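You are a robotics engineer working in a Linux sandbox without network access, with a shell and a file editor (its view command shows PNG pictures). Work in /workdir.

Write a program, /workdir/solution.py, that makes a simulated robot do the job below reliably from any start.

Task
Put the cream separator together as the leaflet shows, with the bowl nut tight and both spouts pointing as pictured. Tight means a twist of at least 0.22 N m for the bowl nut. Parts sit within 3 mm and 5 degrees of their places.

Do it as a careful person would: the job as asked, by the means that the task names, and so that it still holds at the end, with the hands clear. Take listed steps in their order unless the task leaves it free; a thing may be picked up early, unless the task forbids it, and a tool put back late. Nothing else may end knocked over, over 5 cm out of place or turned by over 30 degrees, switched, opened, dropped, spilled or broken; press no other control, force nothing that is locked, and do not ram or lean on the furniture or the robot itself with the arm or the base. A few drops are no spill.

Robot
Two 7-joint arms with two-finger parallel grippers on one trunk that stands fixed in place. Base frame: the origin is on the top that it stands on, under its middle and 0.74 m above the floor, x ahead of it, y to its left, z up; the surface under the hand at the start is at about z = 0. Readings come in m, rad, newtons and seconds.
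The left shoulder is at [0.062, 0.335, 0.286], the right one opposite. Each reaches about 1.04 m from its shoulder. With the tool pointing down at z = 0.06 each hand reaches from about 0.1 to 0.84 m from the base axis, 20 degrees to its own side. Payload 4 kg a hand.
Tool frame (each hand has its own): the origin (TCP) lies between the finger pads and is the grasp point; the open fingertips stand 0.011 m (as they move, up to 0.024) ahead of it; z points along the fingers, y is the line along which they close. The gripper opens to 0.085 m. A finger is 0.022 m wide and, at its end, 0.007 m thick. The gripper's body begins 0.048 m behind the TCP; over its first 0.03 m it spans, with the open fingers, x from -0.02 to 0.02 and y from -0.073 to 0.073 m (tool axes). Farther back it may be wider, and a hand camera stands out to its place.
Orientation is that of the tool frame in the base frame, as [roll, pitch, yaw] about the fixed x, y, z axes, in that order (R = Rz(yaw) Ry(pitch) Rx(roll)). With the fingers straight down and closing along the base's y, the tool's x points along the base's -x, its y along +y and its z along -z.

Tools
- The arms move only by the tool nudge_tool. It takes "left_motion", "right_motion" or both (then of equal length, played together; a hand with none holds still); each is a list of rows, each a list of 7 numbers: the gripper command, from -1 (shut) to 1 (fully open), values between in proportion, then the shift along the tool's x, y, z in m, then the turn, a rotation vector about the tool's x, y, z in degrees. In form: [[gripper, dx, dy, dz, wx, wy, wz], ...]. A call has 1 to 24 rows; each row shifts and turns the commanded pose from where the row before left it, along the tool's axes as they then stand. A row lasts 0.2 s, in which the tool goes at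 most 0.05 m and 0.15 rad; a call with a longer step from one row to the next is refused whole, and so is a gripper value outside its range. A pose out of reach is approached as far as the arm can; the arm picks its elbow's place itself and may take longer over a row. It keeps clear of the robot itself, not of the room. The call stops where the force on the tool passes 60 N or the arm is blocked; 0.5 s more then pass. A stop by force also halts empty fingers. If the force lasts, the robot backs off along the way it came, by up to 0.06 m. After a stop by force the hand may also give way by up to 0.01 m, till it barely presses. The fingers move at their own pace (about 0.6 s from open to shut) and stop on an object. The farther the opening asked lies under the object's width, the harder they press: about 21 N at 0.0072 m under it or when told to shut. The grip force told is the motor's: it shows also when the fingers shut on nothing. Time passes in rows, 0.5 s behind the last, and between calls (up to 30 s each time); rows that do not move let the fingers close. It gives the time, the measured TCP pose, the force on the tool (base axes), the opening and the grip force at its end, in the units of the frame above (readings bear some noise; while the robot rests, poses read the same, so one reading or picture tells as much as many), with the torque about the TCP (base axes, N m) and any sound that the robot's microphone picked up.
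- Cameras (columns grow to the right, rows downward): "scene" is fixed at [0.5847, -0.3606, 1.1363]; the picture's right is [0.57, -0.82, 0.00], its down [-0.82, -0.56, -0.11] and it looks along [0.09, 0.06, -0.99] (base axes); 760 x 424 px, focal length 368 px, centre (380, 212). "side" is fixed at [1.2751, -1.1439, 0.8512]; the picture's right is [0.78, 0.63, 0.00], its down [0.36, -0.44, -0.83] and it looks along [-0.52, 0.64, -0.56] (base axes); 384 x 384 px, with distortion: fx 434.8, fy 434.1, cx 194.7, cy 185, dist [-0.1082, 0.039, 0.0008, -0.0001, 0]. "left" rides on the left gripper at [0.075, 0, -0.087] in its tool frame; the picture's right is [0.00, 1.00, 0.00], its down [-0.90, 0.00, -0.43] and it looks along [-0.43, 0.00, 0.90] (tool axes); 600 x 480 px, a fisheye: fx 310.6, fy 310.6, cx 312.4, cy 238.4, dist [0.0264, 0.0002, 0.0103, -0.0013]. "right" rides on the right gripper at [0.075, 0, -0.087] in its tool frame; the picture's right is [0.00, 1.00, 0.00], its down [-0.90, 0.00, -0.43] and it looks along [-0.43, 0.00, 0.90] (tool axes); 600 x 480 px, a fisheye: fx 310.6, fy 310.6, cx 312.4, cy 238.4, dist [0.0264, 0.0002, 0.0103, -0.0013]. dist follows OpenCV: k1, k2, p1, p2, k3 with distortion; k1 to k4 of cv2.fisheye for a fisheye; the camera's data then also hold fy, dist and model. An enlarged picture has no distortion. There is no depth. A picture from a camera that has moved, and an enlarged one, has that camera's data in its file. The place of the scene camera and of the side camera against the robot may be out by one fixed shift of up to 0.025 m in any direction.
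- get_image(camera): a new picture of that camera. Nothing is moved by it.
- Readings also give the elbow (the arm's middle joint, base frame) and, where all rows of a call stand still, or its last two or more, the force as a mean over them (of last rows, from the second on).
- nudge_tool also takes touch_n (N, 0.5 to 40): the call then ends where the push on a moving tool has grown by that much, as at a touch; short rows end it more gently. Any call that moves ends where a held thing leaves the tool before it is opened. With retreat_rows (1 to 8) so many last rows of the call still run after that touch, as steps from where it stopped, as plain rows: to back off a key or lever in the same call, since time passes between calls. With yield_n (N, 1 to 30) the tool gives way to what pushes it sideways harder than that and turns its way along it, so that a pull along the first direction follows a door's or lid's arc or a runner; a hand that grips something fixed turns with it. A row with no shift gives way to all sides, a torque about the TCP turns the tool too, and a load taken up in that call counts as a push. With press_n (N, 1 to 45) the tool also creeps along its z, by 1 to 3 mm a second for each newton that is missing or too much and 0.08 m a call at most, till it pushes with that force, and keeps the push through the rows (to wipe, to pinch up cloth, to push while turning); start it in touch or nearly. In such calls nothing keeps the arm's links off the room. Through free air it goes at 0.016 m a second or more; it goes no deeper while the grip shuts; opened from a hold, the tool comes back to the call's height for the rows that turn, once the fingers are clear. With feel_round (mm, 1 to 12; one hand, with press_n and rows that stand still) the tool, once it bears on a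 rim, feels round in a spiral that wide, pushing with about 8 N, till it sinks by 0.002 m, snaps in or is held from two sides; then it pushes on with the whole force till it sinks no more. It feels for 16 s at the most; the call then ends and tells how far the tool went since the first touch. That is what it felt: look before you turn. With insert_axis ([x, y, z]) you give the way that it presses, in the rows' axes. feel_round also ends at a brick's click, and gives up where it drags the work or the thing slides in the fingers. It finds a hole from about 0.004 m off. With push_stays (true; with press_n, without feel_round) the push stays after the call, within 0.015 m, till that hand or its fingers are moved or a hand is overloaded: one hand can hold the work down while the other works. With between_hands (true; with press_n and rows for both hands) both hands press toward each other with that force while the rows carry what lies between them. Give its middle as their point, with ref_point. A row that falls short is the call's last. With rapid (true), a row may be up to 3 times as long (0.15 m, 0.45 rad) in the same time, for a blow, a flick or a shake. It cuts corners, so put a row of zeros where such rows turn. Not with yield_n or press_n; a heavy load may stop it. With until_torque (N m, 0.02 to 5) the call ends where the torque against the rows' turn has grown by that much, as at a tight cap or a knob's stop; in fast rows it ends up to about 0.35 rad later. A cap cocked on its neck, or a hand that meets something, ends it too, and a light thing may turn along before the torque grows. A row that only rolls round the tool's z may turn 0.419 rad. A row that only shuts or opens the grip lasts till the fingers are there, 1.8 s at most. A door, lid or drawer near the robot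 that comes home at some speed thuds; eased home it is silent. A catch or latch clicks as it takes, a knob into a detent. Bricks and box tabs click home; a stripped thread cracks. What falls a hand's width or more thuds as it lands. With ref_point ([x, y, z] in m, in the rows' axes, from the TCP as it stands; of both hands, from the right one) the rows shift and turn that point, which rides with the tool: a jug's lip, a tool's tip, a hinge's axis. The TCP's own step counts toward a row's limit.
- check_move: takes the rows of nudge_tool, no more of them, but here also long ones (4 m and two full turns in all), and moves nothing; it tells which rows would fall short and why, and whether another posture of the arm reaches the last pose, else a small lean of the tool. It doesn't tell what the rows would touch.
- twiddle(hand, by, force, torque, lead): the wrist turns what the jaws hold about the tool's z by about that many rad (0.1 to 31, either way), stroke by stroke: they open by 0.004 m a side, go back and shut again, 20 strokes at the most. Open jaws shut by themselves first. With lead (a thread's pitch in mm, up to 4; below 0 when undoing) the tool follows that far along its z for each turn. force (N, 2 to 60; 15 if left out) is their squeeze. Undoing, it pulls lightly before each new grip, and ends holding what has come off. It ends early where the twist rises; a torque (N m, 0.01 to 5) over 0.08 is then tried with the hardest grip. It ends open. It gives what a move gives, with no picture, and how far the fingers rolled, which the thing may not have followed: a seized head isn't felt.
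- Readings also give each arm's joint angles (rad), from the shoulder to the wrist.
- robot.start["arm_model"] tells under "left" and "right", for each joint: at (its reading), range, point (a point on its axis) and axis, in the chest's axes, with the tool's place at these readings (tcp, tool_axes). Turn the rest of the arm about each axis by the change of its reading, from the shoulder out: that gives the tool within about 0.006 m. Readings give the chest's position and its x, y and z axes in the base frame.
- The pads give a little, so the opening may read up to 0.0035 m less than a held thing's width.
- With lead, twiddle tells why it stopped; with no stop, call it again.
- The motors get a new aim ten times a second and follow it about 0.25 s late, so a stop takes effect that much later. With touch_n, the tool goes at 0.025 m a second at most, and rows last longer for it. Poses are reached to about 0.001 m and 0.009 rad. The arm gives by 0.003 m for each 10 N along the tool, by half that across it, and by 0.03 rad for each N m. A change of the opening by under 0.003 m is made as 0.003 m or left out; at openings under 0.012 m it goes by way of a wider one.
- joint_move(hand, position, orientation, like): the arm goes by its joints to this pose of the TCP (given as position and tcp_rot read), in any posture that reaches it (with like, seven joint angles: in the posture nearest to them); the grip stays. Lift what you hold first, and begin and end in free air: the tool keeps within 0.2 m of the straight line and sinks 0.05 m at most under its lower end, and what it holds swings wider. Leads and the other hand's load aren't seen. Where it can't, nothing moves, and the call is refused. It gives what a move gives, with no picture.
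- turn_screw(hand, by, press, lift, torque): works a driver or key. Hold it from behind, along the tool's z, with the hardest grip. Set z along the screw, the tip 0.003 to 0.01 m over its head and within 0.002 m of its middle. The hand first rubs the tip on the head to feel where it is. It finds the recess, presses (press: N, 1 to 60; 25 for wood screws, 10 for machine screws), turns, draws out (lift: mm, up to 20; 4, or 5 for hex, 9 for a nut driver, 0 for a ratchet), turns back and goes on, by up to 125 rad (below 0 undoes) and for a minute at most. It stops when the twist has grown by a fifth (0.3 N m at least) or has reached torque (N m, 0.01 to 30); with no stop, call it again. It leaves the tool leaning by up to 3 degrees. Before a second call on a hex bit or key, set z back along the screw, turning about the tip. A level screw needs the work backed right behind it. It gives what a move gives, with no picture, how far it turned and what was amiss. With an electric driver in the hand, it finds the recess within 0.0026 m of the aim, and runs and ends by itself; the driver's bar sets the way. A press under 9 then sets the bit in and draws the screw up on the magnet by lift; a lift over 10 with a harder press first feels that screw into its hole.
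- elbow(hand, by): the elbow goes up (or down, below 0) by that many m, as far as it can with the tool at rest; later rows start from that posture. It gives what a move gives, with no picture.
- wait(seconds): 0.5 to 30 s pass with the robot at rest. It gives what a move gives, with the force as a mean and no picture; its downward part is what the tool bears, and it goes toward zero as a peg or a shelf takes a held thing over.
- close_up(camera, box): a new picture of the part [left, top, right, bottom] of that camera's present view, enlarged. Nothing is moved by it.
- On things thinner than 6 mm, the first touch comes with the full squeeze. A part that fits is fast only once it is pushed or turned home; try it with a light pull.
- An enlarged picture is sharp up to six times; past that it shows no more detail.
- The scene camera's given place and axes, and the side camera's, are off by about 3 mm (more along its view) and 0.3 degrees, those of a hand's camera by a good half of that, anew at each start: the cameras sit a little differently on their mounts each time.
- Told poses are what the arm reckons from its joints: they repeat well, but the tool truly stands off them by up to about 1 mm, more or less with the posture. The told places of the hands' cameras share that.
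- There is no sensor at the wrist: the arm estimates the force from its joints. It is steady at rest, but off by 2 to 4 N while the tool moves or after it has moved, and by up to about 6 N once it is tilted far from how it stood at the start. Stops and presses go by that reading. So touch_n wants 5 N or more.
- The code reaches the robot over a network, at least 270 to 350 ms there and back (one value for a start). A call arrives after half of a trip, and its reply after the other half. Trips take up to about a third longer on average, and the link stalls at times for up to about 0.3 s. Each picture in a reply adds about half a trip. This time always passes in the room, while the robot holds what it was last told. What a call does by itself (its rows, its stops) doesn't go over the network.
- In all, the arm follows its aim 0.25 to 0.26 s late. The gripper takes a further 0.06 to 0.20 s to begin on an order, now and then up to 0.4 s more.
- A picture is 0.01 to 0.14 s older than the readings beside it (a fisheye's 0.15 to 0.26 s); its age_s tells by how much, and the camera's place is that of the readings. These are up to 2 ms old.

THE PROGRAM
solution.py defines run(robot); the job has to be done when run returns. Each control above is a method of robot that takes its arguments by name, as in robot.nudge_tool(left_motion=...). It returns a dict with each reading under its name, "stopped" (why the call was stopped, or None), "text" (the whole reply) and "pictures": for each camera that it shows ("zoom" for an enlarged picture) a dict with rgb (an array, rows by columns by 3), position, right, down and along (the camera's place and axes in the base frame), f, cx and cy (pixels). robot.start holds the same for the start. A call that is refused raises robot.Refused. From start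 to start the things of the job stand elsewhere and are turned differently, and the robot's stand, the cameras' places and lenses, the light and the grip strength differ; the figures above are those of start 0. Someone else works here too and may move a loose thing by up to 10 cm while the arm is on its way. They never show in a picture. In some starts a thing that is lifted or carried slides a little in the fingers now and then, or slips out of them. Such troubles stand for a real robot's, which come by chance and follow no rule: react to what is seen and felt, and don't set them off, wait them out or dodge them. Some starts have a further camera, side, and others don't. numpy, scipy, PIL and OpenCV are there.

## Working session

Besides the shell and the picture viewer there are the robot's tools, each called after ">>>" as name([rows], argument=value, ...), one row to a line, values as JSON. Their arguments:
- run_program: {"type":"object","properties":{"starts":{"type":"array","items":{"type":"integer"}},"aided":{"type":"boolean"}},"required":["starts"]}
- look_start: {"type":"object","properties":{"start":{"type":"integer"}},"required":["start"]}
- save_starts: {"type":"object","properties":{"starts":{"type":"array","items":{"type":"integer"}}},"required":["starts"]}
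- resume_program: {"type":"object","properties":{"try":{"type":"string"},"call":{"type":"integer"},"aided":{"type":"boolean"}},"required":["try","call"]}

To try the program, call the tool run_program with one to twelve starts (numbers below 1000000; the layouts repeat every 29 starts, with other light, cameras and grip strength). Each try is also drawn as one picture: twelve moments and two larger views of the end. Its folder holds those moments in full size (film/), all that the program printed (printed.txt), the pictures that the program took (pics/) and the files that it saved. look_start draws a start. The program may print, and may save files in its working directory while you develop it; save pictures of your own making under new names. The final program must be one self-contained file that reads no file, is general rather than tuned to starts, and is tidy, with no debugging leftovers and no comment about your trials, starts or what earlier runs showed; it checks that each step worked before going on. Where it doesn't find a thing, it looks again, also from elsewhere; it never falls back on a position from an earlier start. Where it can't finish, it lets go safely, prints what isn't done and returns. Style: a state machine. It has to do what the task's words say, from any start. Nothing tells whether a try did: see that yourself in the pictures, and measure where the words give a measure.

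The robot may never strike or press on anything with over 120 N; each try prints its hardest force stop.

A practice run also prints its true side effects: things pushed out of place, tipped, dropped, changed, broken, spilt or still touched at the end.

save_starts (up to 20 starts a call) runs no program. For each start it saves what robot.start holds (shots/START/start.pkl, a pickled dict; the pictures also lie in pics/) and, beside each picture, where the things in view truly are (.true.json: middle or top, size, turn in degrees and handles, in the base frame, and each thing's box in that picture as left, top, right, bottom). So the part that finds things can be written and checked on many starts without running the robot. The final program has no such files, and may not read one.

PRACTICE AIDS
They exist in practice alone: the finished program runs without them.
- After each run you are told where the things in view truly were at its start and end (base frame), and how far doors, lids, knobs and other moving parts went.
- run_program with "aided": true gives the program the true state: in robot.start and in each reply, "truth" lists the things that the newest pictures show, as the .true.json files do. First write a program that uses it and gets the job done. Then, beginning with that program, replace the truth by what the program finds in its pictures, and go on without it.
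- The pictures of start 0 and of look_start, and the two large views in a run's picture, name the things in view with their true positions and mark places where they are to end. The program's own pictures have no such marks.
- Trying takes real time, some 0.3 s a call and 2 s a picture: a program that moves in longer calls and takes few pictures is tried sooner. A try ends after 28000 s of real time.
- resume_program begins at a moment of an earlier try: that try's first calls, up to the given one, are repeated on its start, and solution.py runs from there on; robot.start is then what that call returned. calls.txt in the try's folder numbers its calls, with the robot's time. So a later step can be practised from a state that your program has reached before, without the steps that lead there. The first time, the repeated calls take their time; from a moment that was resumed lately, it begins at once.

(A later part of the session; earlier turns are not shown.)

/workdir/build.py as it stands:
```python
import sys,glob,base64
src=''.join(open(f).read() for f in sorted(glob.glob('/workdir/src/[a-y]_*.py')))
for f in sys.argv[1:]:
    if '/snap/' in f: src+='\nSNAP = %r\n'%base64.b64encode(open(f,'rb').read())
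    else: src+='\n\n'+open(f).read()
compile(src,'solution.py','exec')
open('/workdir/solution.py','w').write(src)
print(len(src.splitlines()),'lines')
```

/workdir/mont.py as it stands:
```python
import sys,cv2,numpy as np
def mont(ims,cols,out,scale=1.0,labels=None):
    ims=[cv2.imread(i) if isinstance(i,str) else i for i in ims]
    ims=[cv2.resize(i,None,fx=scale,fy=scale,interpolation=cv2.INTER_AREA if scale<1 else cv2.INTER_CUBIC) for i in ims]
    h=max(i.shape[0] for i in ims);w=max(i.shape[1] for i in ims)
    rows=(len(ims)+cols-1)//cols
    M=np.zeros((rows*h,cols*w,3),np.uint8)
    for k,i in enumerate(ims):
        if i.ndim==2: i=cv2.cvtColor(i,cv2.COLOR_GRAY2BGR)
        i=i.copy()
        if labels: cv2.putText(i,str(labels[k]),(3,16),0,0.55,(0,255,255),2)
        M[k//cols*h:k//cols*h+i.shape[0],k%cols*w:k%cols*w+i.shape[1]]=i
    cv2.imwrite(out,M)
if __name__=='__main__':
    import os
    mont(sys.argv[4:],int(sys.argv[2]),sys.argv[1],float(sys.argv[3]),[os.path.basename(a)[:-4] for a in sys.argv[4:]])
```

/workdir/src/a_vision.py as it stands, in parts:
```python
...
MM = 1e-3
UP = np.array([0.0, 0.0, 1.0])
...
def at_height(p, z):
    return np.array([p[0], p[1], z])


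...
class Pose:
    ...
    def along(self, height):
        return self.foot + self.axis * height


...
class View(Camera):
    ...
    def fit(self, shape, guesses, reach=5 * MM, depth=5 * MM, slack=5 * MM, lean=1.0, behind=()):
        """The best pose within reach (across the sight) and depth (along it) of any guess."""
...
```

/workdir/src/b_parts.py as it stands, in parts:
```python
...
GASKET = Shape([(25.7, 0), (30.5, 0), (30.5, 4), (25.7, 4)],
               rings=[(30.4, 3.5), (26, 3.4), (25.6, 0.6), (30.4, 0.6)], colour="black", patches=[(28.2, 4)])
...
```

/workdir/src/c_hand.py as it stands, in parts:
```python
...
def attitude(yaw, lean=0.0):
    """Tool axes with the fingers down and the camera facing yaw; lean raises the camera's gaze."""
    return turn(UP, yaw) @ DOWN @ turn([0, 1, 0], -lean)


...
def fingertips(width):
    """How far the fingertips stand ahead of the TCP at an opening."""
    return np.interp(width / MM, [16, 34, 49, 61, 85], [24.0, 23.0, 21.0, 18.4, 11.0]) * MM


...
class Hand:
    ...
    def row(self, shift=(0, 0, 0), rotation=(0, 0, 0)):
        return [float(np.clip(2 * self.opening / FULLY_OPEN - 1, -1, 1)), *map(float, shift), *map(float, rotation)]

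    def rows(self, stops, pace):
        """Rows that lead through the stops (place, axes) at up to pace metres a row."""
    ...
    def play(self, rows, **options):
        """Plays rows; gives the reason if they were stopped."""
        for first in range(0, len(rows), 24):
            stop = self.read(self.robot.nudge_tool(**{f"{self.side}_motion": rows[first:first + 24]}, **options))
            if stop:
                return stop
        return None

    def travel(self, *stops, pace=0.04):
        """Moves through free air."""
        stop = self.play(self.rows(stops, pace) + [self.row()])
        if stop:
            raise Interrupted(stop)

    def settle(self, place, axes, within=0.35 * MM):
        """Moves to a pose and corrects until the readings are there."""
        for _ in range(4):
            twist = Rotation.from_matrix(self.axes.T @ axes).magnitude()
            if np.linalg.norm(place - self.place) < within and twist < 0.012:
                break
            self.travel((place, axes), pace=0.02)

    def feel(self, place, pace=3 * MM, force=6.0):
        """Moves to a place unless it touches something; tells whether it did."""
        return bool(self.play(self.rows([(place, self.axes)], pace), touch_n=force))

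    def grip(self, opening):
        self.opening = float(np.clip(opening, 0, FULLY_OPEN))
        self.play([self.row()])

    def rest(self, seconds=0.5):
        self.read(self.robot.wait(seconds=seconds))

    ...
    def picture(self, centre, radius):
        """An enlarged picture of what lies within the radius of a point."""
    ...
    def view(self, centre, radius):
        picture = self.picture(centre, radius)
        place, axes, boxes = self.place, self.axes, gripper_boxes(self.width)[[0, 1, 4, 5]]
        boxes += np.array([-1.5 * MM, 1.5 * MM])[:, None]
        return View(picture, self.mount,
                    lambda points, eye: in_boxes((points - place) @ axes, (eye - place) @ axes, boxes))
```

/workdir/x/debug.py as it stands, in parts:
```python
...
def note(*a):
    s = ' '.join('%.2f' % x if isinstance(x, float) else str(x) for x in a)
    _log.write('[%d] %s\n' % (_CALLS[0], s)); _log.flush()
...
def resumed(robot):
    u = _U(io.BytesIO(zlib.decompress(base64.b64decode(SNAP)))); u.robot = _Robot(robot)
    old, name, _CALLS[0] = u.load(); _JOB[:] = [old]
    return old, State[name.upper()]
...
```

View /workdir/v/g.png

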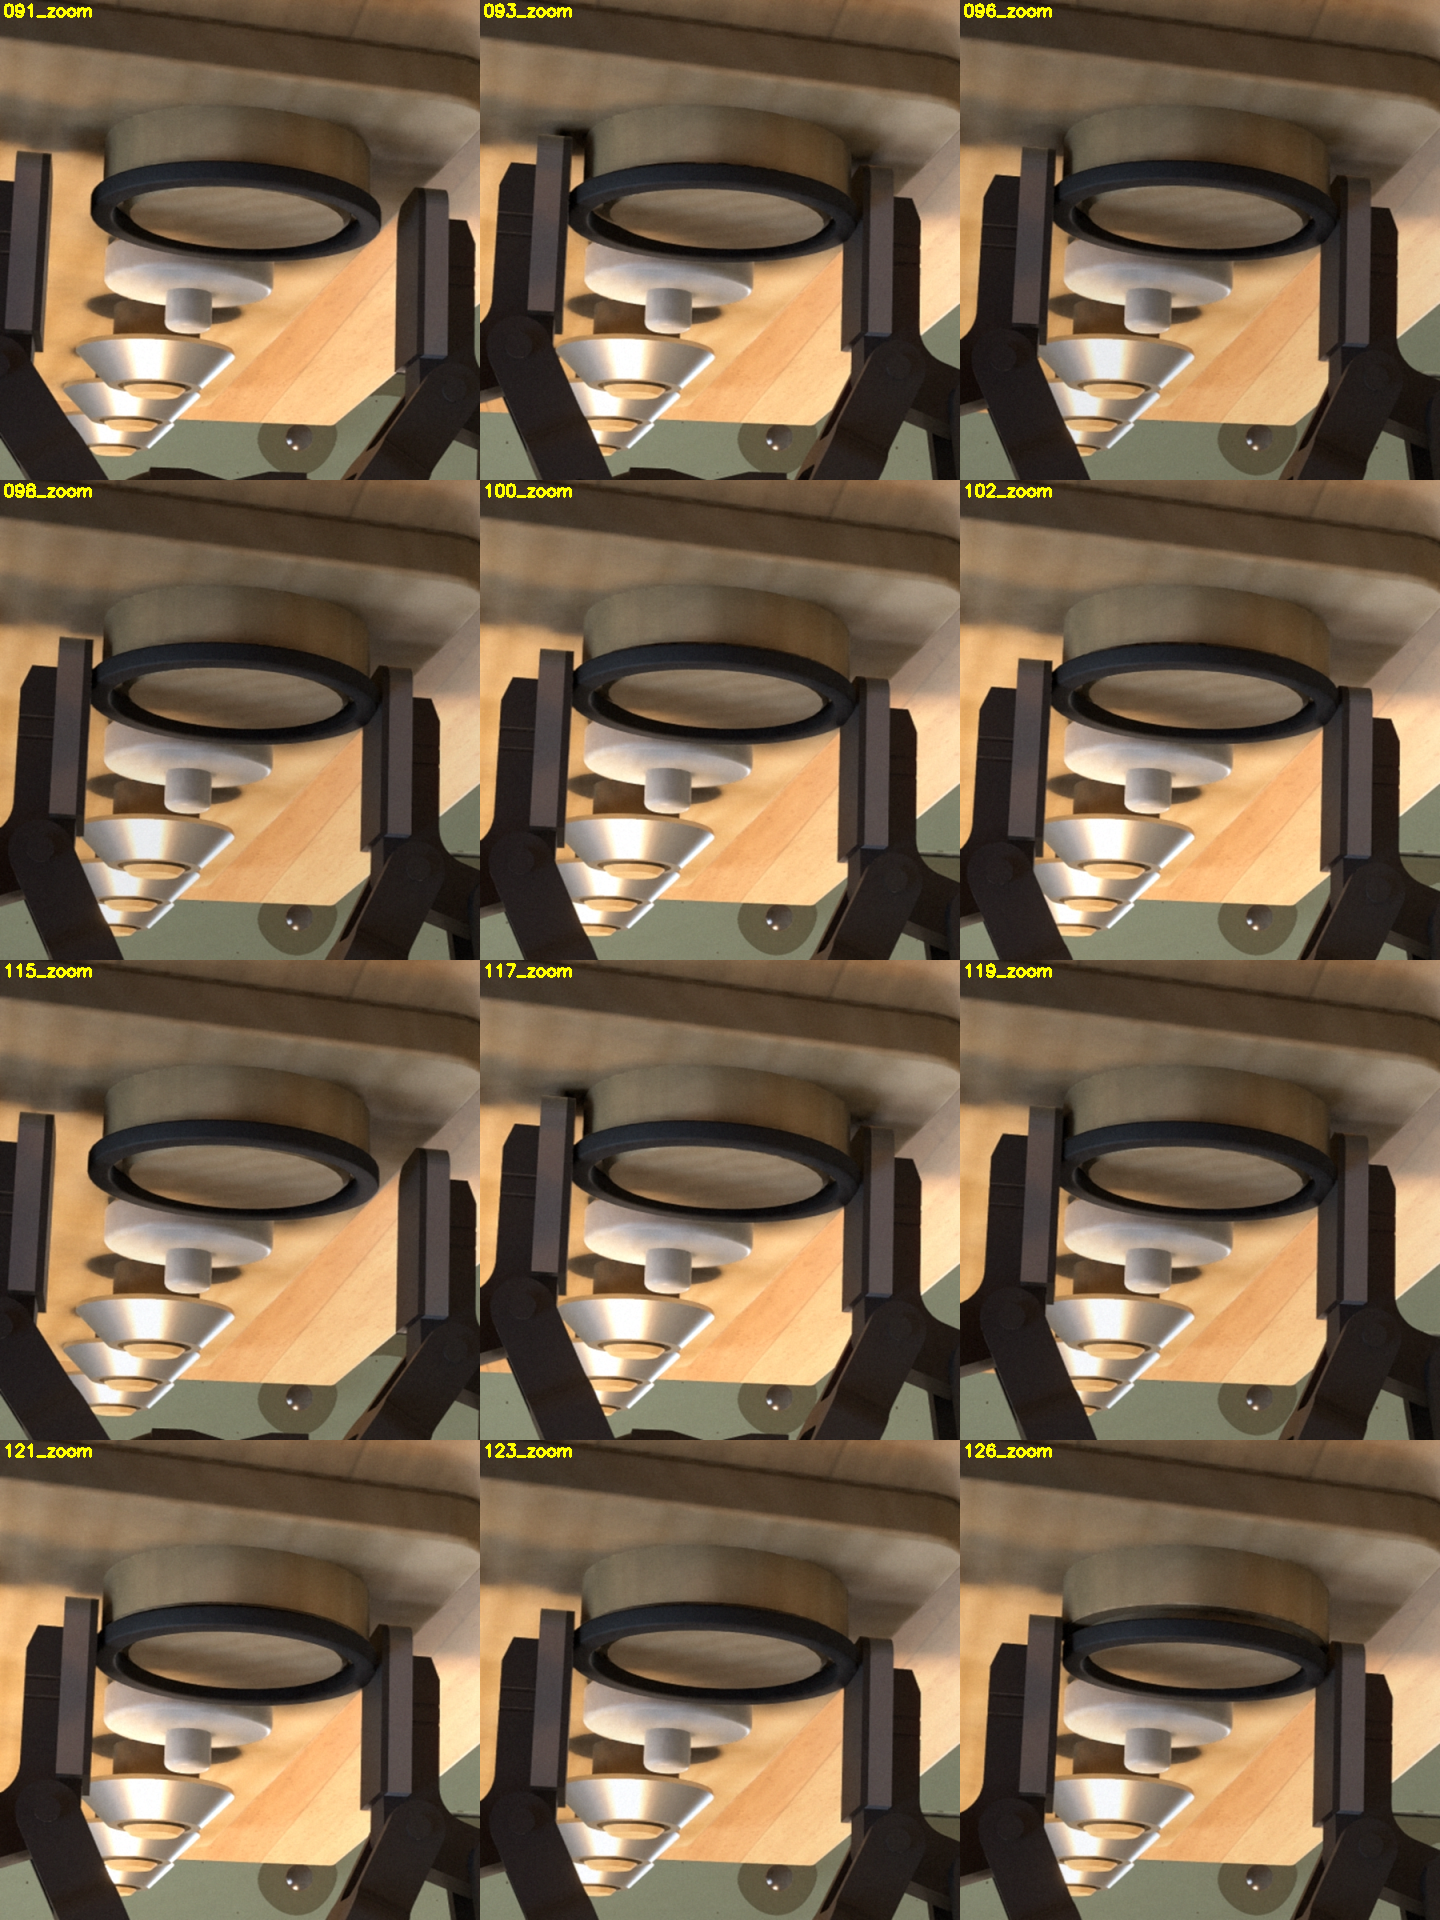

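```bash
cd /workdir; cat > x/e4.py <<'EOF'
def run(robot):
    job, _ = resumed(robot)
    h, l = job.right, job.left; pose = job.part.pose
    axes = attitude(90); width = 61
    place = lambda tips: pose.along(tips * MM) - fingertips(width * MM) * axes[:, 2]
    h.opening = 0.075
    h.travel((at_height(h.place, 0.12), h.axes), (at_height(place(0), 0.12), axes))
    A = attitude(285, 55)
    l.travel((np.array([0.55, 0.1, 0.25]), A), (np.array([0.655, -0.08, 0.2]), A), (np.array([0.655, -0.15, 0.125]), A))
    def series(s, n):
        out = []
        for _ in range(n):
            h.rest(0.5); out.append((h.width * 1e3, h.reply['right_grip_force']))
        note(s, np.array(out).T)
    def shot(s):
        l.picture(pose.foot + 0.015 * UP, 0.05); h.picture(h.place + 0.012 * h.axes[:, 2], 0.05)
        note(s, h.place * 1e3, h.width * 1e3, h.reply['right_grip_force'], h.force)
    for tips, ask in ((-9, 54), (-9, 56.5), (-9, 50)):
        h.travel((place(tips) + 0.03 * UP, axes))
        v = h.view(pose.foot, 0.045); pose = v.fit(GASKET, [pose], reach=0.008, lean=3); note('at', pose.foot * 1e3, pose.tilt, pose.support)
        h.settle(place(tips) + 0.02 * UP, axes); h.settle(place(tips), axes)
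        h.grip(ask * MM); note('shut', ask, h.width * 1e3, h.reply['right_grip_force']); series('still', 6)
        stop = h.play([h.row((0, 0, -0.012))]); note('lift', stop, h.width * 1e3); series('lifted', 6); shot('up')
        h.play(h.rows([(place(tips) + 0.008 * UP, axes)], 0.003))
        h.grip(0.075)
EOF
python3 build.py x/debug.py runs/015_start1/snap/58_pick_1 x/e4.py
```

```text
1232 lines
```

>>> resume_program(try="015_start1", call=58)

```text
start 1: the program ran to its end; ended at 258 s after 82 calls; force stops 0; side effects: none; picture: runs/018_start1/film.png
truly, at the start (base frame, m): separator stand middle [0.5, -0.19, 0.048], turned 90.0 degrees; bowl bottom middle [0.48, -0.402, 0.054], turned 86.0 degrees; bowl gasket middle [0.654, -0.335, 0.024], turned 86.0 degrees; milk distributor middle [0.475, -0.48, 0.032], turned 86.0 degrees; cone disc middle [0.555, -0.563, 0.029], turned 86.0 degrees; cone disc middle [0.55, -0.641, 0.029], turned 86.0 degrees; cone disc middle [0.56, -0.485, 0.029], turned 86.0 degrees; cone disc middle [0.635, -0.646, 0.029], turned 86.0 degrees; cone disc middle [0.64, -0.568, 0.029], turned 86.0 degrees; cone disc middle [0.645, -0.491, 0.029], turned 86.0 degrees; copper top disc middle [0.565, -0.407, 0.035], turned 86.0 degrees; bowl hood middle [0.47, -0.558, 0.039], turned 86.0 degrees; skim milk spout middle [0.619, 0.003, 0.033], turned 143.0 degrees; cream spout middle [0.623, 0.168, 0.04], turned -90.0 degrees; float chamber middle [0.443, -0.029, 0.028], turned 95.0 degrees; milk float middle [0.649, -0.413, 0.022], turned 86.0 degrees
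truly, at the end (base frame, m): separator stand middle [0.5, -0.19, 0.048], turned 90.0 degrees; bowl bottom middle [0.543, -0.19, 0.12], turned 89.0 degrees; bowl gasket middle [0.676, -0.392, 0.019], turned -120.0 degrees; milk distributor middle [0.474, -0.481, 0.032], turned 87.0 degrees; cone disc middle [0.554, -0.563, 0.029], turned 87.0 degrees; cone disc middle [0.549, -0.641, 0.029], turned 87.0 degrees; cone disc middle [0.558, -0.487, 0.029], turned 86.0 degrees; cone disc middle [0.634, -0.646, 0.029], turned 87.0 degrees; cone disc middle [0.639, -0.568, 0.029], turned 87.0 degrees; cone disc middle [0.643, -0.492, 0.029], turned 87.0 degrees; copper top disc middle [0.564, -0.404, 0.037], turned 86.0 degrees; bowl hood middle [0.469, -0.559, 0.039], turned 87.0 degrees; skim milk spout middle [0.619, 0.003, 0.033], turned 143.0 degrees; cream spout middle [0.623, 0.168, 0.04], turned -90.0 degrees; float chamber middle [0.443, -0.029, 0.028], turned 95.0 degrees; milk float middle [0.649, -0.416, 0.022], turned 87.0 degrees
```

```bash
cd /workdir; cat runs/018_start1/log.txt; ls runs/018_start1/pics/*.png; python3 mont.py v/g.png 3 0.75 $(ls runs/018_start1/pics/*.png | tail -9)
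```

```text
[63] at [ 653.   -333.25   21.07] 0.50 0.87
[70] shut 54 60.80 26.10
[76] still [[60.8 60.8 60.8 60.8 60.8 60.8]
 [26.3 26.8 26.4 26.6 26.2 26.1]]
[77] lift None 54.40
[83] lifted [[53.8 54.1 54.1 53.8 53.8 57.6]
 [ 0.7  1.1  1.4  2.1  1.7 11.8]]
[85] up [ 653.1 -333.5   42.7] 57.60 11.80 [ 1.1 -2.6  0.3]
[89] at [ 652.55 -333.66   21.2 ] 0.43 0.84
[98] shut 56.50 60.50 17.50
[104] still [[60.5 60.5 60.5 60.5 60.5 60.5]
 [17.2 17.  16.7 17.6 17.1 16.6]]
[105]    STOP nudge_tool stopped in row 1 (right hand): the held thing left the tool; the commanded pose is now the measured one
[105] lift stopped in row 1 (right hand): the held thing left the tool; the commanded pose is now the measured one 58.20
[111] lifted [[60.5 60.5 60.5 60.5 60.5 60.5]
 [17.5 18.8 18.6 18.5 18.4 18.5]]
[113] up [ 651.8 -333.3   42. ] 60.50 18.50 [-1.3 -2.6  0.7]
[117] at [ 652.19 -333.43   20.89] 0.50 0.87
[123] shut 50 56.30 35.20
[129] still [[56.3 56.3 56.3 56.3 56.3 56.3]
 [35.3 35.  35.5 35.2 35.  34.9]]
[130] lift None 56.30
[136] lifted [[56.3 56.3 56.3 56.3 56.3 56.3]
 [34.5 34.5 34.5 34.4 34.4 34.7]]
[138] up [ 651.7 -333.6   41.8] 56.30 34.70 [ 0.3 -4.2 -6.8]
runs/018_start1/pics/076_zoom.png
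runs/018_start1/pics/082_zoom.png
runs/018_start1/pics/106_zoom.png
runs/018_start1/pics/107_zoom.png
runs/018_start1/pics/111_zoom.png
runs/018_start1/pics/137_zoom.png
runs/018_start1/pics/138_zoom.png
runs/018_start1/pics/143_zoom.png
runs/018_start1/pics/165_zoom.png
runs/018_start1/pics/166_zoom.png
```

View /workdir/v/g.png

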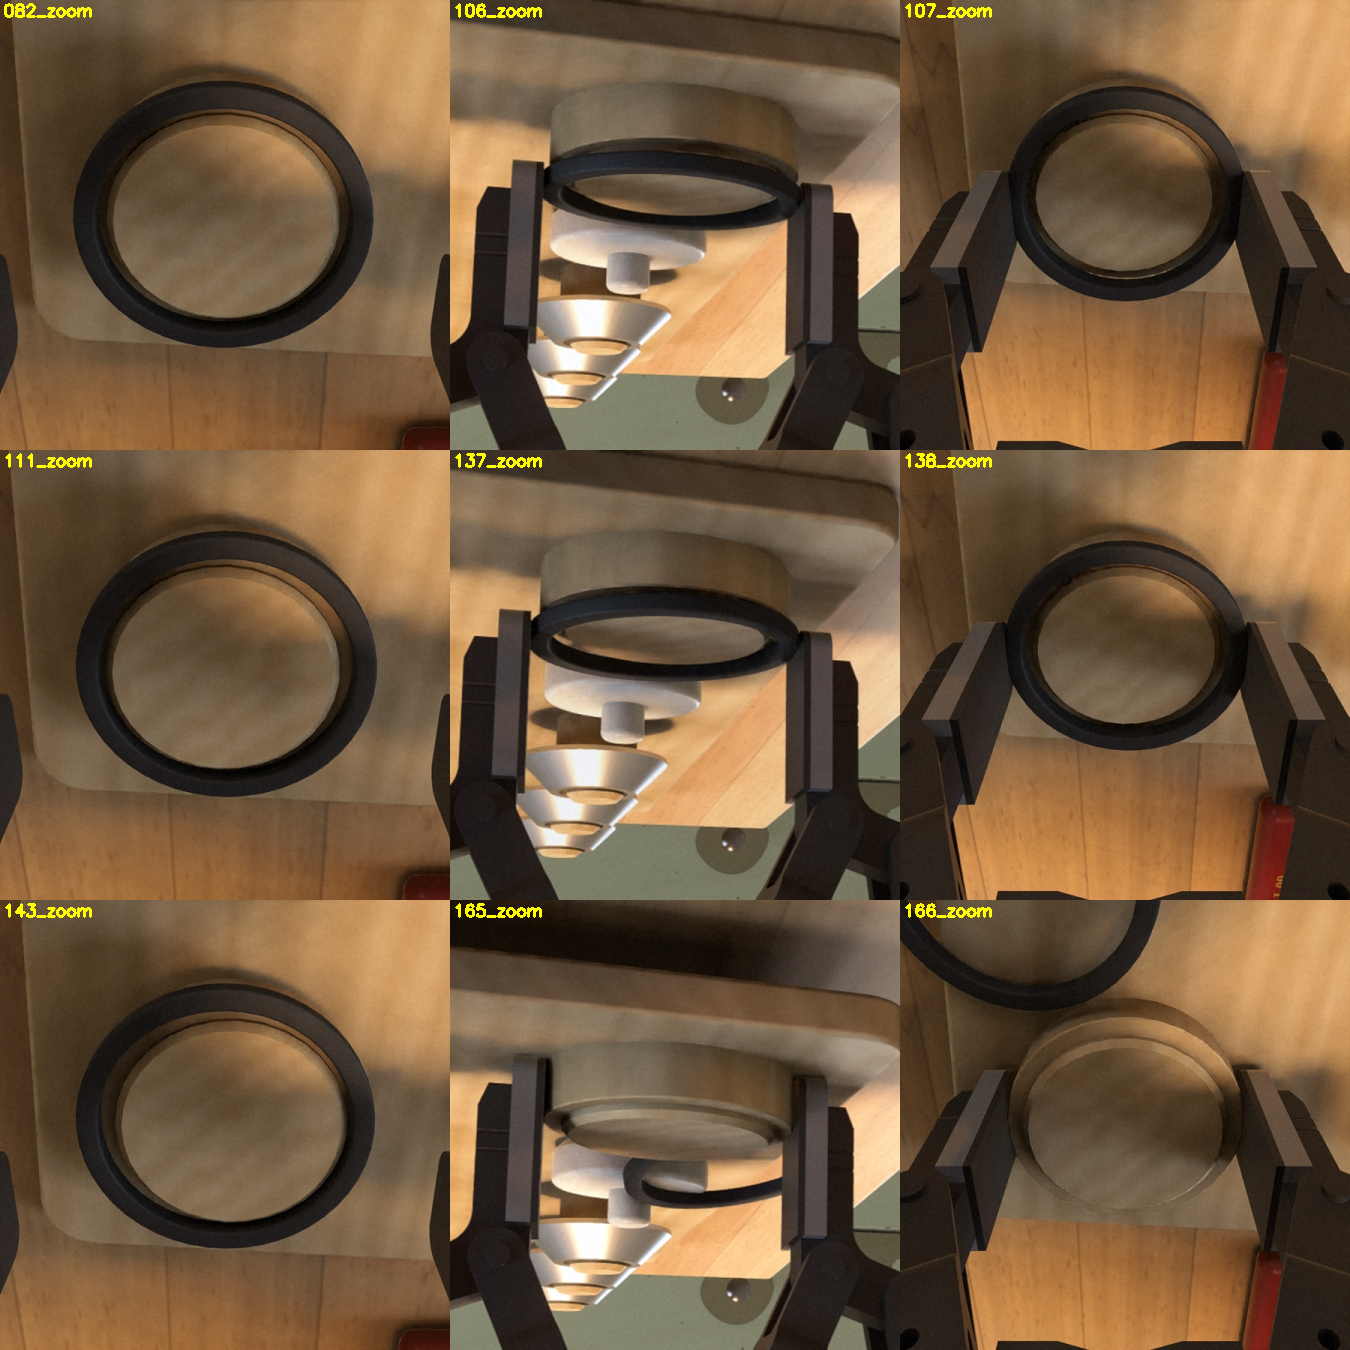

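```bash
cd /workdir; cat > x/e5.py <<'EOF'
def run(robot):
    job, _ = resumed(robot)
    h, l = job.right, job.left; pose = job.part.pose
    axes = attitude(90)
    h.opening = 0.018
    place = lambda tips: pose.along(tips * MM) - fingertips(0.016) * axes[:, 2] + 26.9 * MM * axes[:, 1]
    h.travel((at_height(h.place, 0.12), h.axes), (at_height(place(0), 0.12), axes))
    A = attitude(285, 55)
    l.travel((np.array([0.55, 0.1, 0.25]), A), (np.array([0.655, -0.08, 0.2]), A), (np.array([0.655, -0.15, 0.125]), A))
    def series(s, n):
        out = []
        for _ in range(n):
            h.rest(1); out.append((h.width * 1e3, h.reply['right_grip_force']))
        note(s, np.array(out).T)
    def shot(s):
        l.picture(pose.foot + 0.015 * UP, 0.05); h.picture(h.place + 0.02 * h.axes[:, 2] - 0.025 * h.axes[:, 1], 0.05)
        note(s, h.place * 1e3, h.width * 1e3, h.reply['right_grip_force'], h.force)
    h.travel((place(30), axes))
    v = h.view(pose.foot, 0.045); pose = v.fit(GASKET, [pose], reach=0.008, lean=3); note('at', pose.foot * 1e3, pose.tilt, pose.support)
    h.settle(place(10), axes); h.rest(); f0 = h.force; note('above', h.place * 1e3, h.force)
    t = h.feel(place(-3), 1 * MM, 5); note('touch', t, h.place * 1e3, h.force); h.rest(); note(h.place * 1e3, h.force)
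    for k in range(4):
        if h.force[2] - f0[2] < 1.5: break
        h.play([h.row((0, 0, -0.0005))]); note(h.place * 1e3, h.force)
    shot('down')
    h.grip(0); shot('shut')
    stop = h.play(h.rows([(h.place + 0.012 * UP, axes)], 0.003)); note('lift', stop, h.width * 1e3); series('lifted', 6); shot('up')
EOF
python3 build.py x/debug.py runs/015_start1/snap/58_pick_1 x/e5.py
```

```text
1234 lines
```

>>> resume_program(try="015_start1", call=58)

```text
start 1: the program ran to its end; ended at 190 s after 26 calls; force stops 0; side effects: none; picture: runs/019_start1/film.png
truly, at the start (base frame, m): separator stand middle [0.5, -0.19, 0.048], turned 90.0 degrees; bowl bottom middle [0.48, -0.402, 0.054], turned 86.0 degrees; bowl gasket middle [0.654, -0.335, 0.024], turned 86.0 degrees; milk distributor middle [0.475, -0.48, 0.032], turned 86.0 degrees; cone disc middle [0.555, -0.563, 0.029], turned 86.0 degrees; cone disc middle [0.55, -0.641, 0.029], turned 86.0 degrees; cone disc middle [0.56, -0.485, 0.029], turned 86.0 degrees; cone disc middle [0.635, -0.646, 0.029], turned 86.0 degrees; cone disc middle [0.64, -0.568, 0.029], turned 86.0 degrees; cone disc middle [0.645, -0.491, 0.029], turned 86.0 degrees; copper top disc middle [0.565, -0.407, 0.035], turned 86.0 degrees; bowl hood middle [0.47, -0.558, 0.039], turned 86.0 degrees; skim milk spout middle [0.619, 0.003, 0.033], turned 143.0 degrees; cream spout middle [0.623, 0.168, 0.04], turned -90.0 degrees; float chamber middle [0.443, -0.029, 0.028], turned 95.0 degrees; milk float middle [0.649, -0.413, 0.022], turned 86.0 degrees
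truly, at the end (base frame, m): separator stand middle [0.5, -0.19, 0.048], turned 90.0 degrees; bowl bottom middle [0.543, -0.19, 0.12], turned 89.0 degrees; bowl gasket middle [0.654, -0.334, 0.024], turned 88.0 degrees; milk distributor middle [0.475, -0.48, 0.032], turned 86.0 degrees; cone disc middle [0.555, -0.563, 0.029], turned 86.0 degrees; cone disc middle [0.55, -0.641, 0.029], turned 86.0 degrees; cone disc middle [0.56, -0.485, 0.029], turned 86.0 degrees; cone disc middle [0.635, -0.646, 0.029], turned 86.0 degrees; cone disc middle [0.64, -0.568, 0.029], turned 86.0 degrees; cone disc middle [0.645, -0.491, 0.029], turned 86.0 degrees; copper top disc middle [0.565, -0.407, 0.035], turned 86.0 degrees; bowl hood middle [0.47, -0.558, 0.039], turned 86.0 degrees; skim milk spout middle [0.619, 0.003, 0.033], turned 143.0 degrees; cream spout middle [0.623, 0.168, 0.04], turned -90.0 degrees; float chamber middle [0.443, -0.029, 0.028], turned 95.0 degrees; milk float middle [0.649, -0.413, 0.022], turned 86.0 degrees
```

```bash
cd /workdir; cat runs/019_start1/log.txt; python3 mont.py v/g.png 2 0.8 $(ls runs/019_start1/pics/*.png | tail -6)
```

```text
[63] at [ 653.19 -333.13   21.12] 0.43 0.88
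[68] above [ 626.2 -333.5   55.5] [-0.5 -0.5  0.2]
[69]    STOP nudge_tool stopped in row 11 (right hand): the force on the tool changed by as much as was asked; the commanded pose now lies on the row's line, as far along as the tool got
[69] touch True [ 626.7 -333.8   48.8] [ 0.3 -0.5  1.4]
[70] [ 626.8 -333.8   48.8] [ 0.5 -0.5  1.1]
[72] down [ 626.8 -333.8   48.8] 18.20 0.00 [ 0.5 -0.5  1.1]
[75] shut [ 626.5 -333.8   49.1] 0.00 31.40 [ 0.1 -1.6  0.7]
[76] lift None 0.00
[82] lifted [[ 0.   0.   0.   0.   0.   0. ]
 [31.5 31.9 32.  31.8 31.5 31.3]]
[84] up [ 626.4 -333.    60.7] 0.00 31.30 [-0.6 -1.8  0. ]
```

View /workdir/v/g.png

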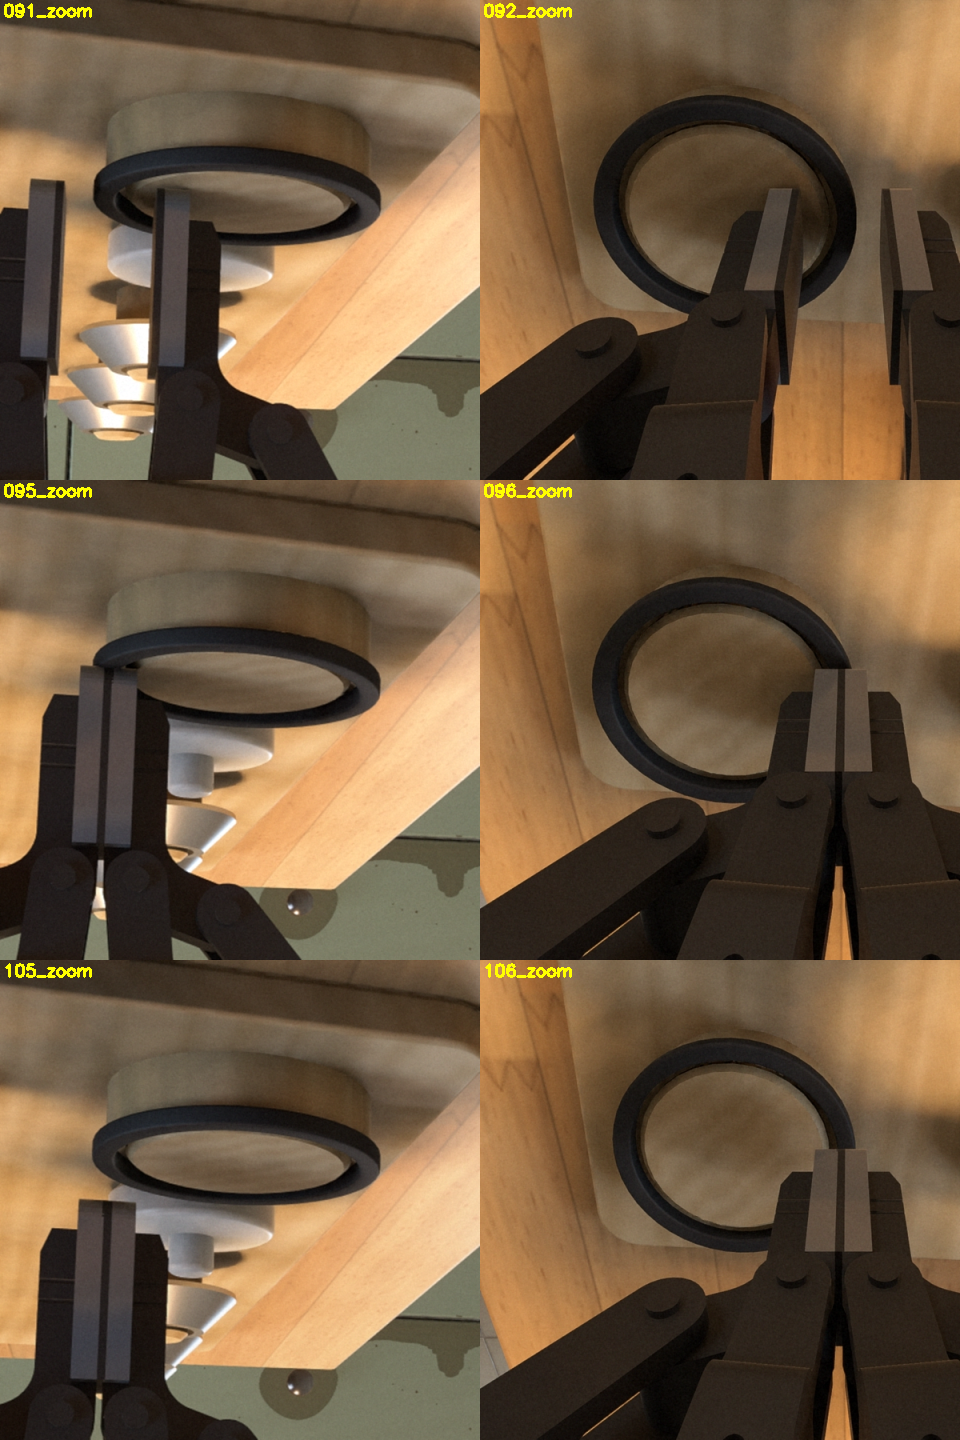

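```bash
cd /workdir; cat > x/e6.py <<'EOF'
def run(robot):
    job, _ = resumed(robot)
    h, l = job.right, job.left; pose = job.part.pose
    axes = attitude(90); width = 61
    place = lambda tips: pose.along(tips * MM) - fingertips(width * MM) * axes[:, 2]
    h.opening = 0.075
    h.travel((at_height(h.place, 0.12), h.axes), (at_height(place(0), 0.12), axes))
    A = attitude(285, 55)
    l.travel((np.array([0.55, 0.1, 0.25]), A), (np.array([0.655, -0.08, 0.2]), A), (np.array([0.655, -0.15, 0.125]), A))
    def shot(s):
        l.picture(pose.foot + 0.02 * UP, 0.05)
        note(s, h.reply['time'], h.place * 1e3, h.width * 1e3, h.reply['right_grip_force'], h.force)
    tips = -9
    h.travel((place(tips) + 0.03 * UP, axes))
    v = h.view(pose.foot, 0.045); pose = v.fit(GASKET, [pose], reach=0.008, lean=3); note('at', pose.foot * 1e3, pose.tilt, pose.support)
    h.settle(place(tips) + 0.02 * UP, axes); h.settle(place(tips), axes)
    h.grip(56 * MM); shot('shut')
    rows = []
    for ask, dz in ((52, 0.012), (48, 0.006), (46, 0.002)):
        h.opening = ask * MM; rows.append(h.row((0, 0, -dz)))
    stop = h.play(rows); shot('lift %s' % stop); note(list(h.reply.keys()), list(h.reply['pictures'].keys()))
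    for k in range(7):
        h.rest(0.5 if k < 3 else 3); shot('wait')
    h.picture(h.place + 0.012 * h.axes[:, 2], 0.05)
    h.grip(0.036); shot('36'); h.rest(3); shot('wait'); h.picture(h.place + 0.012 * h.axes[:, 2], 0.05)
EOF
python3 build.py x/debug.py runs/015_start1/snap/58_pick_1 x/e6.py
```

```text
1232 lines
```

>>> resume_program(try="015_start1", call=58)

```text
start 1: the program ran to its end; ended at 206 s after 37 calls; force stops 0; side effects: none; picture: runs/020_start1/film.png
truly, at the start (base frame, m): separator stand middle [0.5, -0.19, 0.048], turned 90.0 degrees; bowl bottom middle [0.48, -0.402, 0.054], turned 86.0 degrees; bowl gasket middle [0.654, -0.335, 0.024], turned 86.0 degrees; milk distributor middle [0.475, -0.48, 0.032], turned 86.0 degrees; cone disc middle [0.555, -0.563, 0.029], turned 86.0 degrees; cone disc middle [0.55, -0.641, 0.029], turned 86.0 degrees; cone disc middle [0.56, -0.485, 0.029], turned 86.0 degrees; cone disc middle [0.635, -0.646, 0.029], turned 86.0 degrees; cone disc middle [0.64, -0.568, 0.029], turned 86.0 degrees; cone disc middle [0.645, -0.491, 0.029], turned 86.0 degrees; copper top disc middle [0.565, -0.407, 0.035], turned 86.0 degrees; bowl hood middle [0.47, -0.558, 0.039], turned 86.0 degrees; skim milk spout middle [0.619, 0.003, 0.033], turned 143.0 degrees; cream spout middle [0.623, 0.168, 0.04], turned -90.0 degrees; float chamber middle [0.443, -0.029, 0.028], turned 95.0 degrees; milk float middle [0.649, -0.413, 0.022], turned 86.0 degrees
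truly, at the end (base frame, m): separator stand middle [0.5, -0.19, 0.048], turned 90.0 degrees; bowl bottom middle [0.543, -0.19, 0.12], turned 89.0 degrees; bowl gasket middle [0.655, -0.335, 0.024], turned 79.0 degrees; milk distributor middle [0.475, -0.481, 0.032], turned 87.0 degrees; cone disc middle [0.555, -0.564, 0.029], turned 87.0 degrees; cone disc middle [0.55, -0.641, 0.029], turned 87.0 degrees; cone disc middle [0.559, -0.487, 0.029], turned 87.0 degrees; cone disc middle [0.635, -0.646, 0.029], turned 87.0 degrees; cone disc middle [0.64, -0.569, 0.029], turned 87.0 degrees; cone disc middle [0.644, -0.491, 0.029], turned 87.0 degrees; copper top disc middle [0.565, -0.399, 0.035], turned 87.0 degrees; bowl hood middle [0.47, -0.559, 0.039], turned 87.0 degrees; skim milk spout middle [0.619, 0.003, 0.033], turned 143.0 degrees; cream spout middle [0.623, 0.168, 0.04], turned -90.0 degrees; float chamber middle [0.443, -0.029, 0.028], turned 95.0 degrees; milk float middle [0.649, -0.405, 0.022], turned 87.0 degrees
```

```bash
cd /workdir; d=$(ls -d runs/* | tail -1); cat $d/log.txt; python3 mont.py v/g.png 4 0.55 $(ls $d/pics/*.png | tail -12)
```

```text
[63] at [ 653.1  -333.26   21.53] 0.60 0.90
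[73] shut 172.60 [ 653.9 -333.2   31.7] 60.80 20.60 [ 0.  -1.9  0.8]
[74]    STOP nudge_tool stopped in row 3 (right hand): the held thing left the tool; the commanded pose is now the measured one
[75] lift stopped in row 3 (right hand): the held thing left the tool; the commanded pose is now the measured one 174.70 [ 654.1 -333.2   52. ] 46.10 0.10 [-0.2 -1.   0.9]
[75] ['stopped', 'text', 'time', 'left_position', 'left_tcp_rot', 'left_ft_force', 'left_wrist_torque', 'left_width', 'left_grip_force', 'left_joint angles', 'left_elbow', 'right_position', 'right_tcp_rot', 'right_ft_force', 'right_wrist_torque', 'right_width', 'right_grip_force', 'right_joint angles', 'right_elbow', "right joints allow a turn about the tool's z of", 'chest position', 'chest axes', 'stopped in row 3 (right hand)', 'pictures'] []
[77] wait 176.60 [ 654.1 -333.3   52. ] 46.10 0.10 [-0.1 -0.8  0.7]
[79] wait 178.50 [ 654.1 -333.3   52. ] 46.10 0.10 [-0.1 -0.8  0.7]
[81] wait 180.40 [ 654.1 -333.3   52. ] 46.10 0.10 [-0.1 -0.8  0.7]
[83] wait 184.80 [ 654.1 -333.3   52. ] 46.10 0.20 [-0.1 -0.8  0.7]
[85] wait 189.20 [ 654.1 -333.3   52. ] 46.10 0.10 [-0.1 -0.8  0.7]
[87] wait 193.60 [ 654.1 -333.3   52. ] 46.10 0.10 [-0.1 -0.9  0.7]
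[89] wait 198.00 [ 654.1 -333.3   52. ] 46.10 0.10 [-0.1 -0.9  0.7]
[92] 36 200.30 [ 654.1 -333.3   52. ] 35.80 0.20 [-0.1 -0.9  0.7]
[94] wait 204.70 [ 654.1 -333.3   52. ] 35.80 0.00 [-0.1 -0.8  0.7]
```

View /workdir/v/g.png

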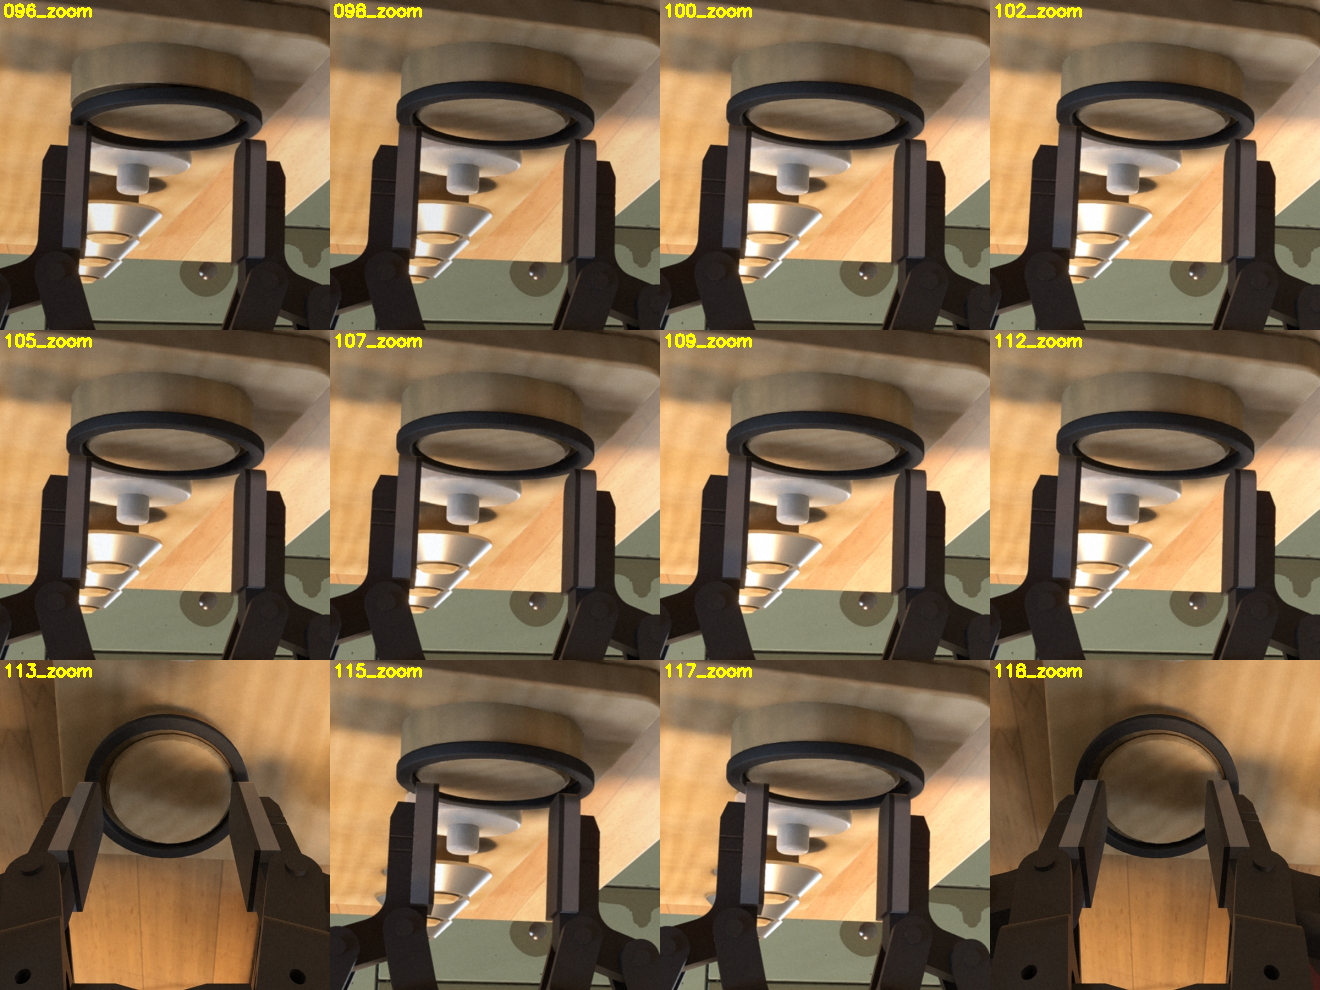

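```bash
cd /workdir; cat > x/e6.py <<'EOF'
def run(robot):
    job, _ = resumed(robot)
    h, l = job.right, job.left; pose = job.part.pose
    axes = attitude(90); width = 61
    place = lambda tips: at_height(pose.foot, 0.022 + tips * MM) - fingertips(width * MM) * axes[:, 2]
    h.opening = 0.075
    h.travel((at_height(h.place, 0.12), h.axes), (at_height(place(0), 0.12), axes))
    A = attitude(285, 55)
    l.travel((np.array([0.55, 0.1, 0.25]), A), (np.array([0.655, -0.08, 0.2]), A), (np.array([0.655, -0.15, 0.125]), A))
    def shot(s):
        l.picture(pose.foot + 0.015 * UP, 0.05)
        note(s, h.reply['time'], h.place * 1e3, h.width * 1e3, h.reply['right_grip_force'], h.force)
    tips = 0.3
    h.travel((place(tips) + 0.03 * UP, axes))
    v = h.view(pose.foot, 0.045); pose = v.fit(GASKET, [pose], reach=0.008, lean=3); note('at', pose.foot * 1e3, pose.tilt, pose.support)
    for ask in (52, 0):
        h.opening = 0.068
        h.settle(place(tips) + 0.01 * UP, axes); h.settle(place(tips), axes, 0.25 * MM)
        h.grip(ask * MM); shot('shut')
        for k in range(3):
            stop = h.play(h.rows([(h.place + 0.003 * UP, axes)], 0.004)); shot('lift %s' % stop)
        h.rest(5); shot('wait')
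        h.picture(h.place + 0.012 * h.axes[:, 2], 0.05)
        h.grip(0.068)
EOF
python3 build.py x/debug.py runs/015_start1/snap/58_pick_1 x/e6.py
```

```text
1231 lines
```

>>> resume_program(try="015_start1", call=58)

```text
start 1: the program ran to its end; ended at 209 s after 43 calls; force stops 0; side effects: none; picture: runs/021_start1/film.png
truly, at the start (base frame, m): separator stand middle [0.5, -0.19, 0.048], turned 90.0 degrees; bowl bottom middle [0.48, -0.402, 0.054], turned 86.0 degrees; bowl gasket middle [0.654, -0.335, 0.024], turned 86.0 degrees; milk distributor middle [0.475, -0.48, 0.032], turned 86.0 degrees; cone disc middle [0.555, -0.563, 0.029], turned 86.0 degrees; cone disc middle [0.55, -0.641, 0.029], turned 86.0 degrees; cone disc middle [0.56, -0.485, 0.029], turned 86.0 degrees; cone disc middle [0.635, -0.646, 0.029], turned 86.0 degrees; cone disc middle [0.64, -0.568, 0.029], turned 86.0 degrees; cone disc middle [0.645, -0.491, 0.029], turned 86.0 degrees; copper top disc middle [0.565, -0.407, 0.035], turned 86.0 degrees; bowl hood middle [0.47, -0.558, 0.039], turned 86.0 degrees; skim milk spout middle [0.619, 0.003, 0.033], turned 143.0 degrees; cream spout middle [0.623, 0.168, 0.04], turned -90.0 degrees; float chamber middle [0.443, -0.029, 0.028], turned 95.0 degrees; milk float middle [0.649, -0.413, 0.022], turned 86.0 degrees
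truly, at the end (base frame, m): separator stand middle [0.5, -0.19, 0.048], turned 90.0 degrees; bowl bottom middle [0.543, -0.19, 0.12], turned 89.0 degrees; bowl gasket middle [0.627, -0.334, 0.02], turned 80.0 degrees; milk distributor middle [0.483, -0.476, 0.032], turned 85.0 degrees; cone disc middle [0.561, -0.561, 0.029], turned 85.0 degrees; cone disc middle [0.554, -0.639, 0.029], turned 85.0 degrees; cone disc middle [0.567, -0.484, 0.029], turned 85.0 degrees; cone disc middle [0.638, -0.647, 0.029], turned 85.0 degrees; cone disc middle [0.645, -0.569, 0.029], turned 85.0 degrees; cone disc middle [0.652, -0.491, 0.029], turned 85.0 degrees; copper top disc middle [0.574, -0.406, 0.035], turned 85.0 degrees; bowl hood middle [0.476, -0.554, 0.039], turned 85.0 degrees; skim milk spout middle [0.619, 0.003, 0.033], turned 143.0 degrees; cream spout middle [0.623, 0.168, 0.04], turned -90.0 degrees; float chamber middle [0.443, -0.029, 0.028], turned 95.0 degrees; milk float middle [0.657, -0.413, 0.022], turned 85.0 degrees
```

```bash
cd /workdir; d=$(ls -d runs/* | tail -1); cat $d/log.txt; python3 mont.py v/g.png 4 0.55 $(ls $d/pics/*.png | tail -12)
```

```text
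[63] at [ 653.09 -333.23   21.39] 0.55 0.87
[71] shut 169.50 [ 653.  -333.1   41.1] 60.80 43.20 [-0.6 -2.3  2.3]
[72]    STOP nudge_tool stopped in row 1 (right hand): the held thing left the tool; the commanded pose is now the measured one
[73] lift stopped in row 1 (right hand): the held thing left the tool; the commanded pose is now the measured one 171.20 [ 653.1 -332.9   44.5] 52.50 0.30 [-0.6 -1.5  0.5]
[75] lift None 172.80 [ 652.9 -333.    47.8] 52.50 0.40 [-0.1 -3.6 -0.8]
[77] lift None 174.40 [ 652.8 -333.1   50. ] 51.80 0.10 [ 0.1 -2.5 -0.4]
[79] wait 180.70 [ 653.1 -333.1   50.1] 51.80 0.10 [ 0.1 -2.5 -0.4]
[91] shut 195.30 [ 653.7 -333.5   48.7] 6.40 42.70 [-2.4 -2.1 11.8]
[93] lift None 196.90 [ 653.7 -333.5   48.7] 6.40 42.90 [-0.5 -2.2  7.3]
[95] lift None 198.50 [ 654.  -333.5   48.7] 6.40 42.80 [ 1.4 -2.4  2.8]
[97] lift None 200.10 [ 652.9 -333.4   49.6] 6.40 42.20 [ 0.8 -1.3  0.6]
[99] wait 206.50 [ 652.9 -333.4   49.7] 6.40 42.70 [ 0.8 -1.2  0.5]
```

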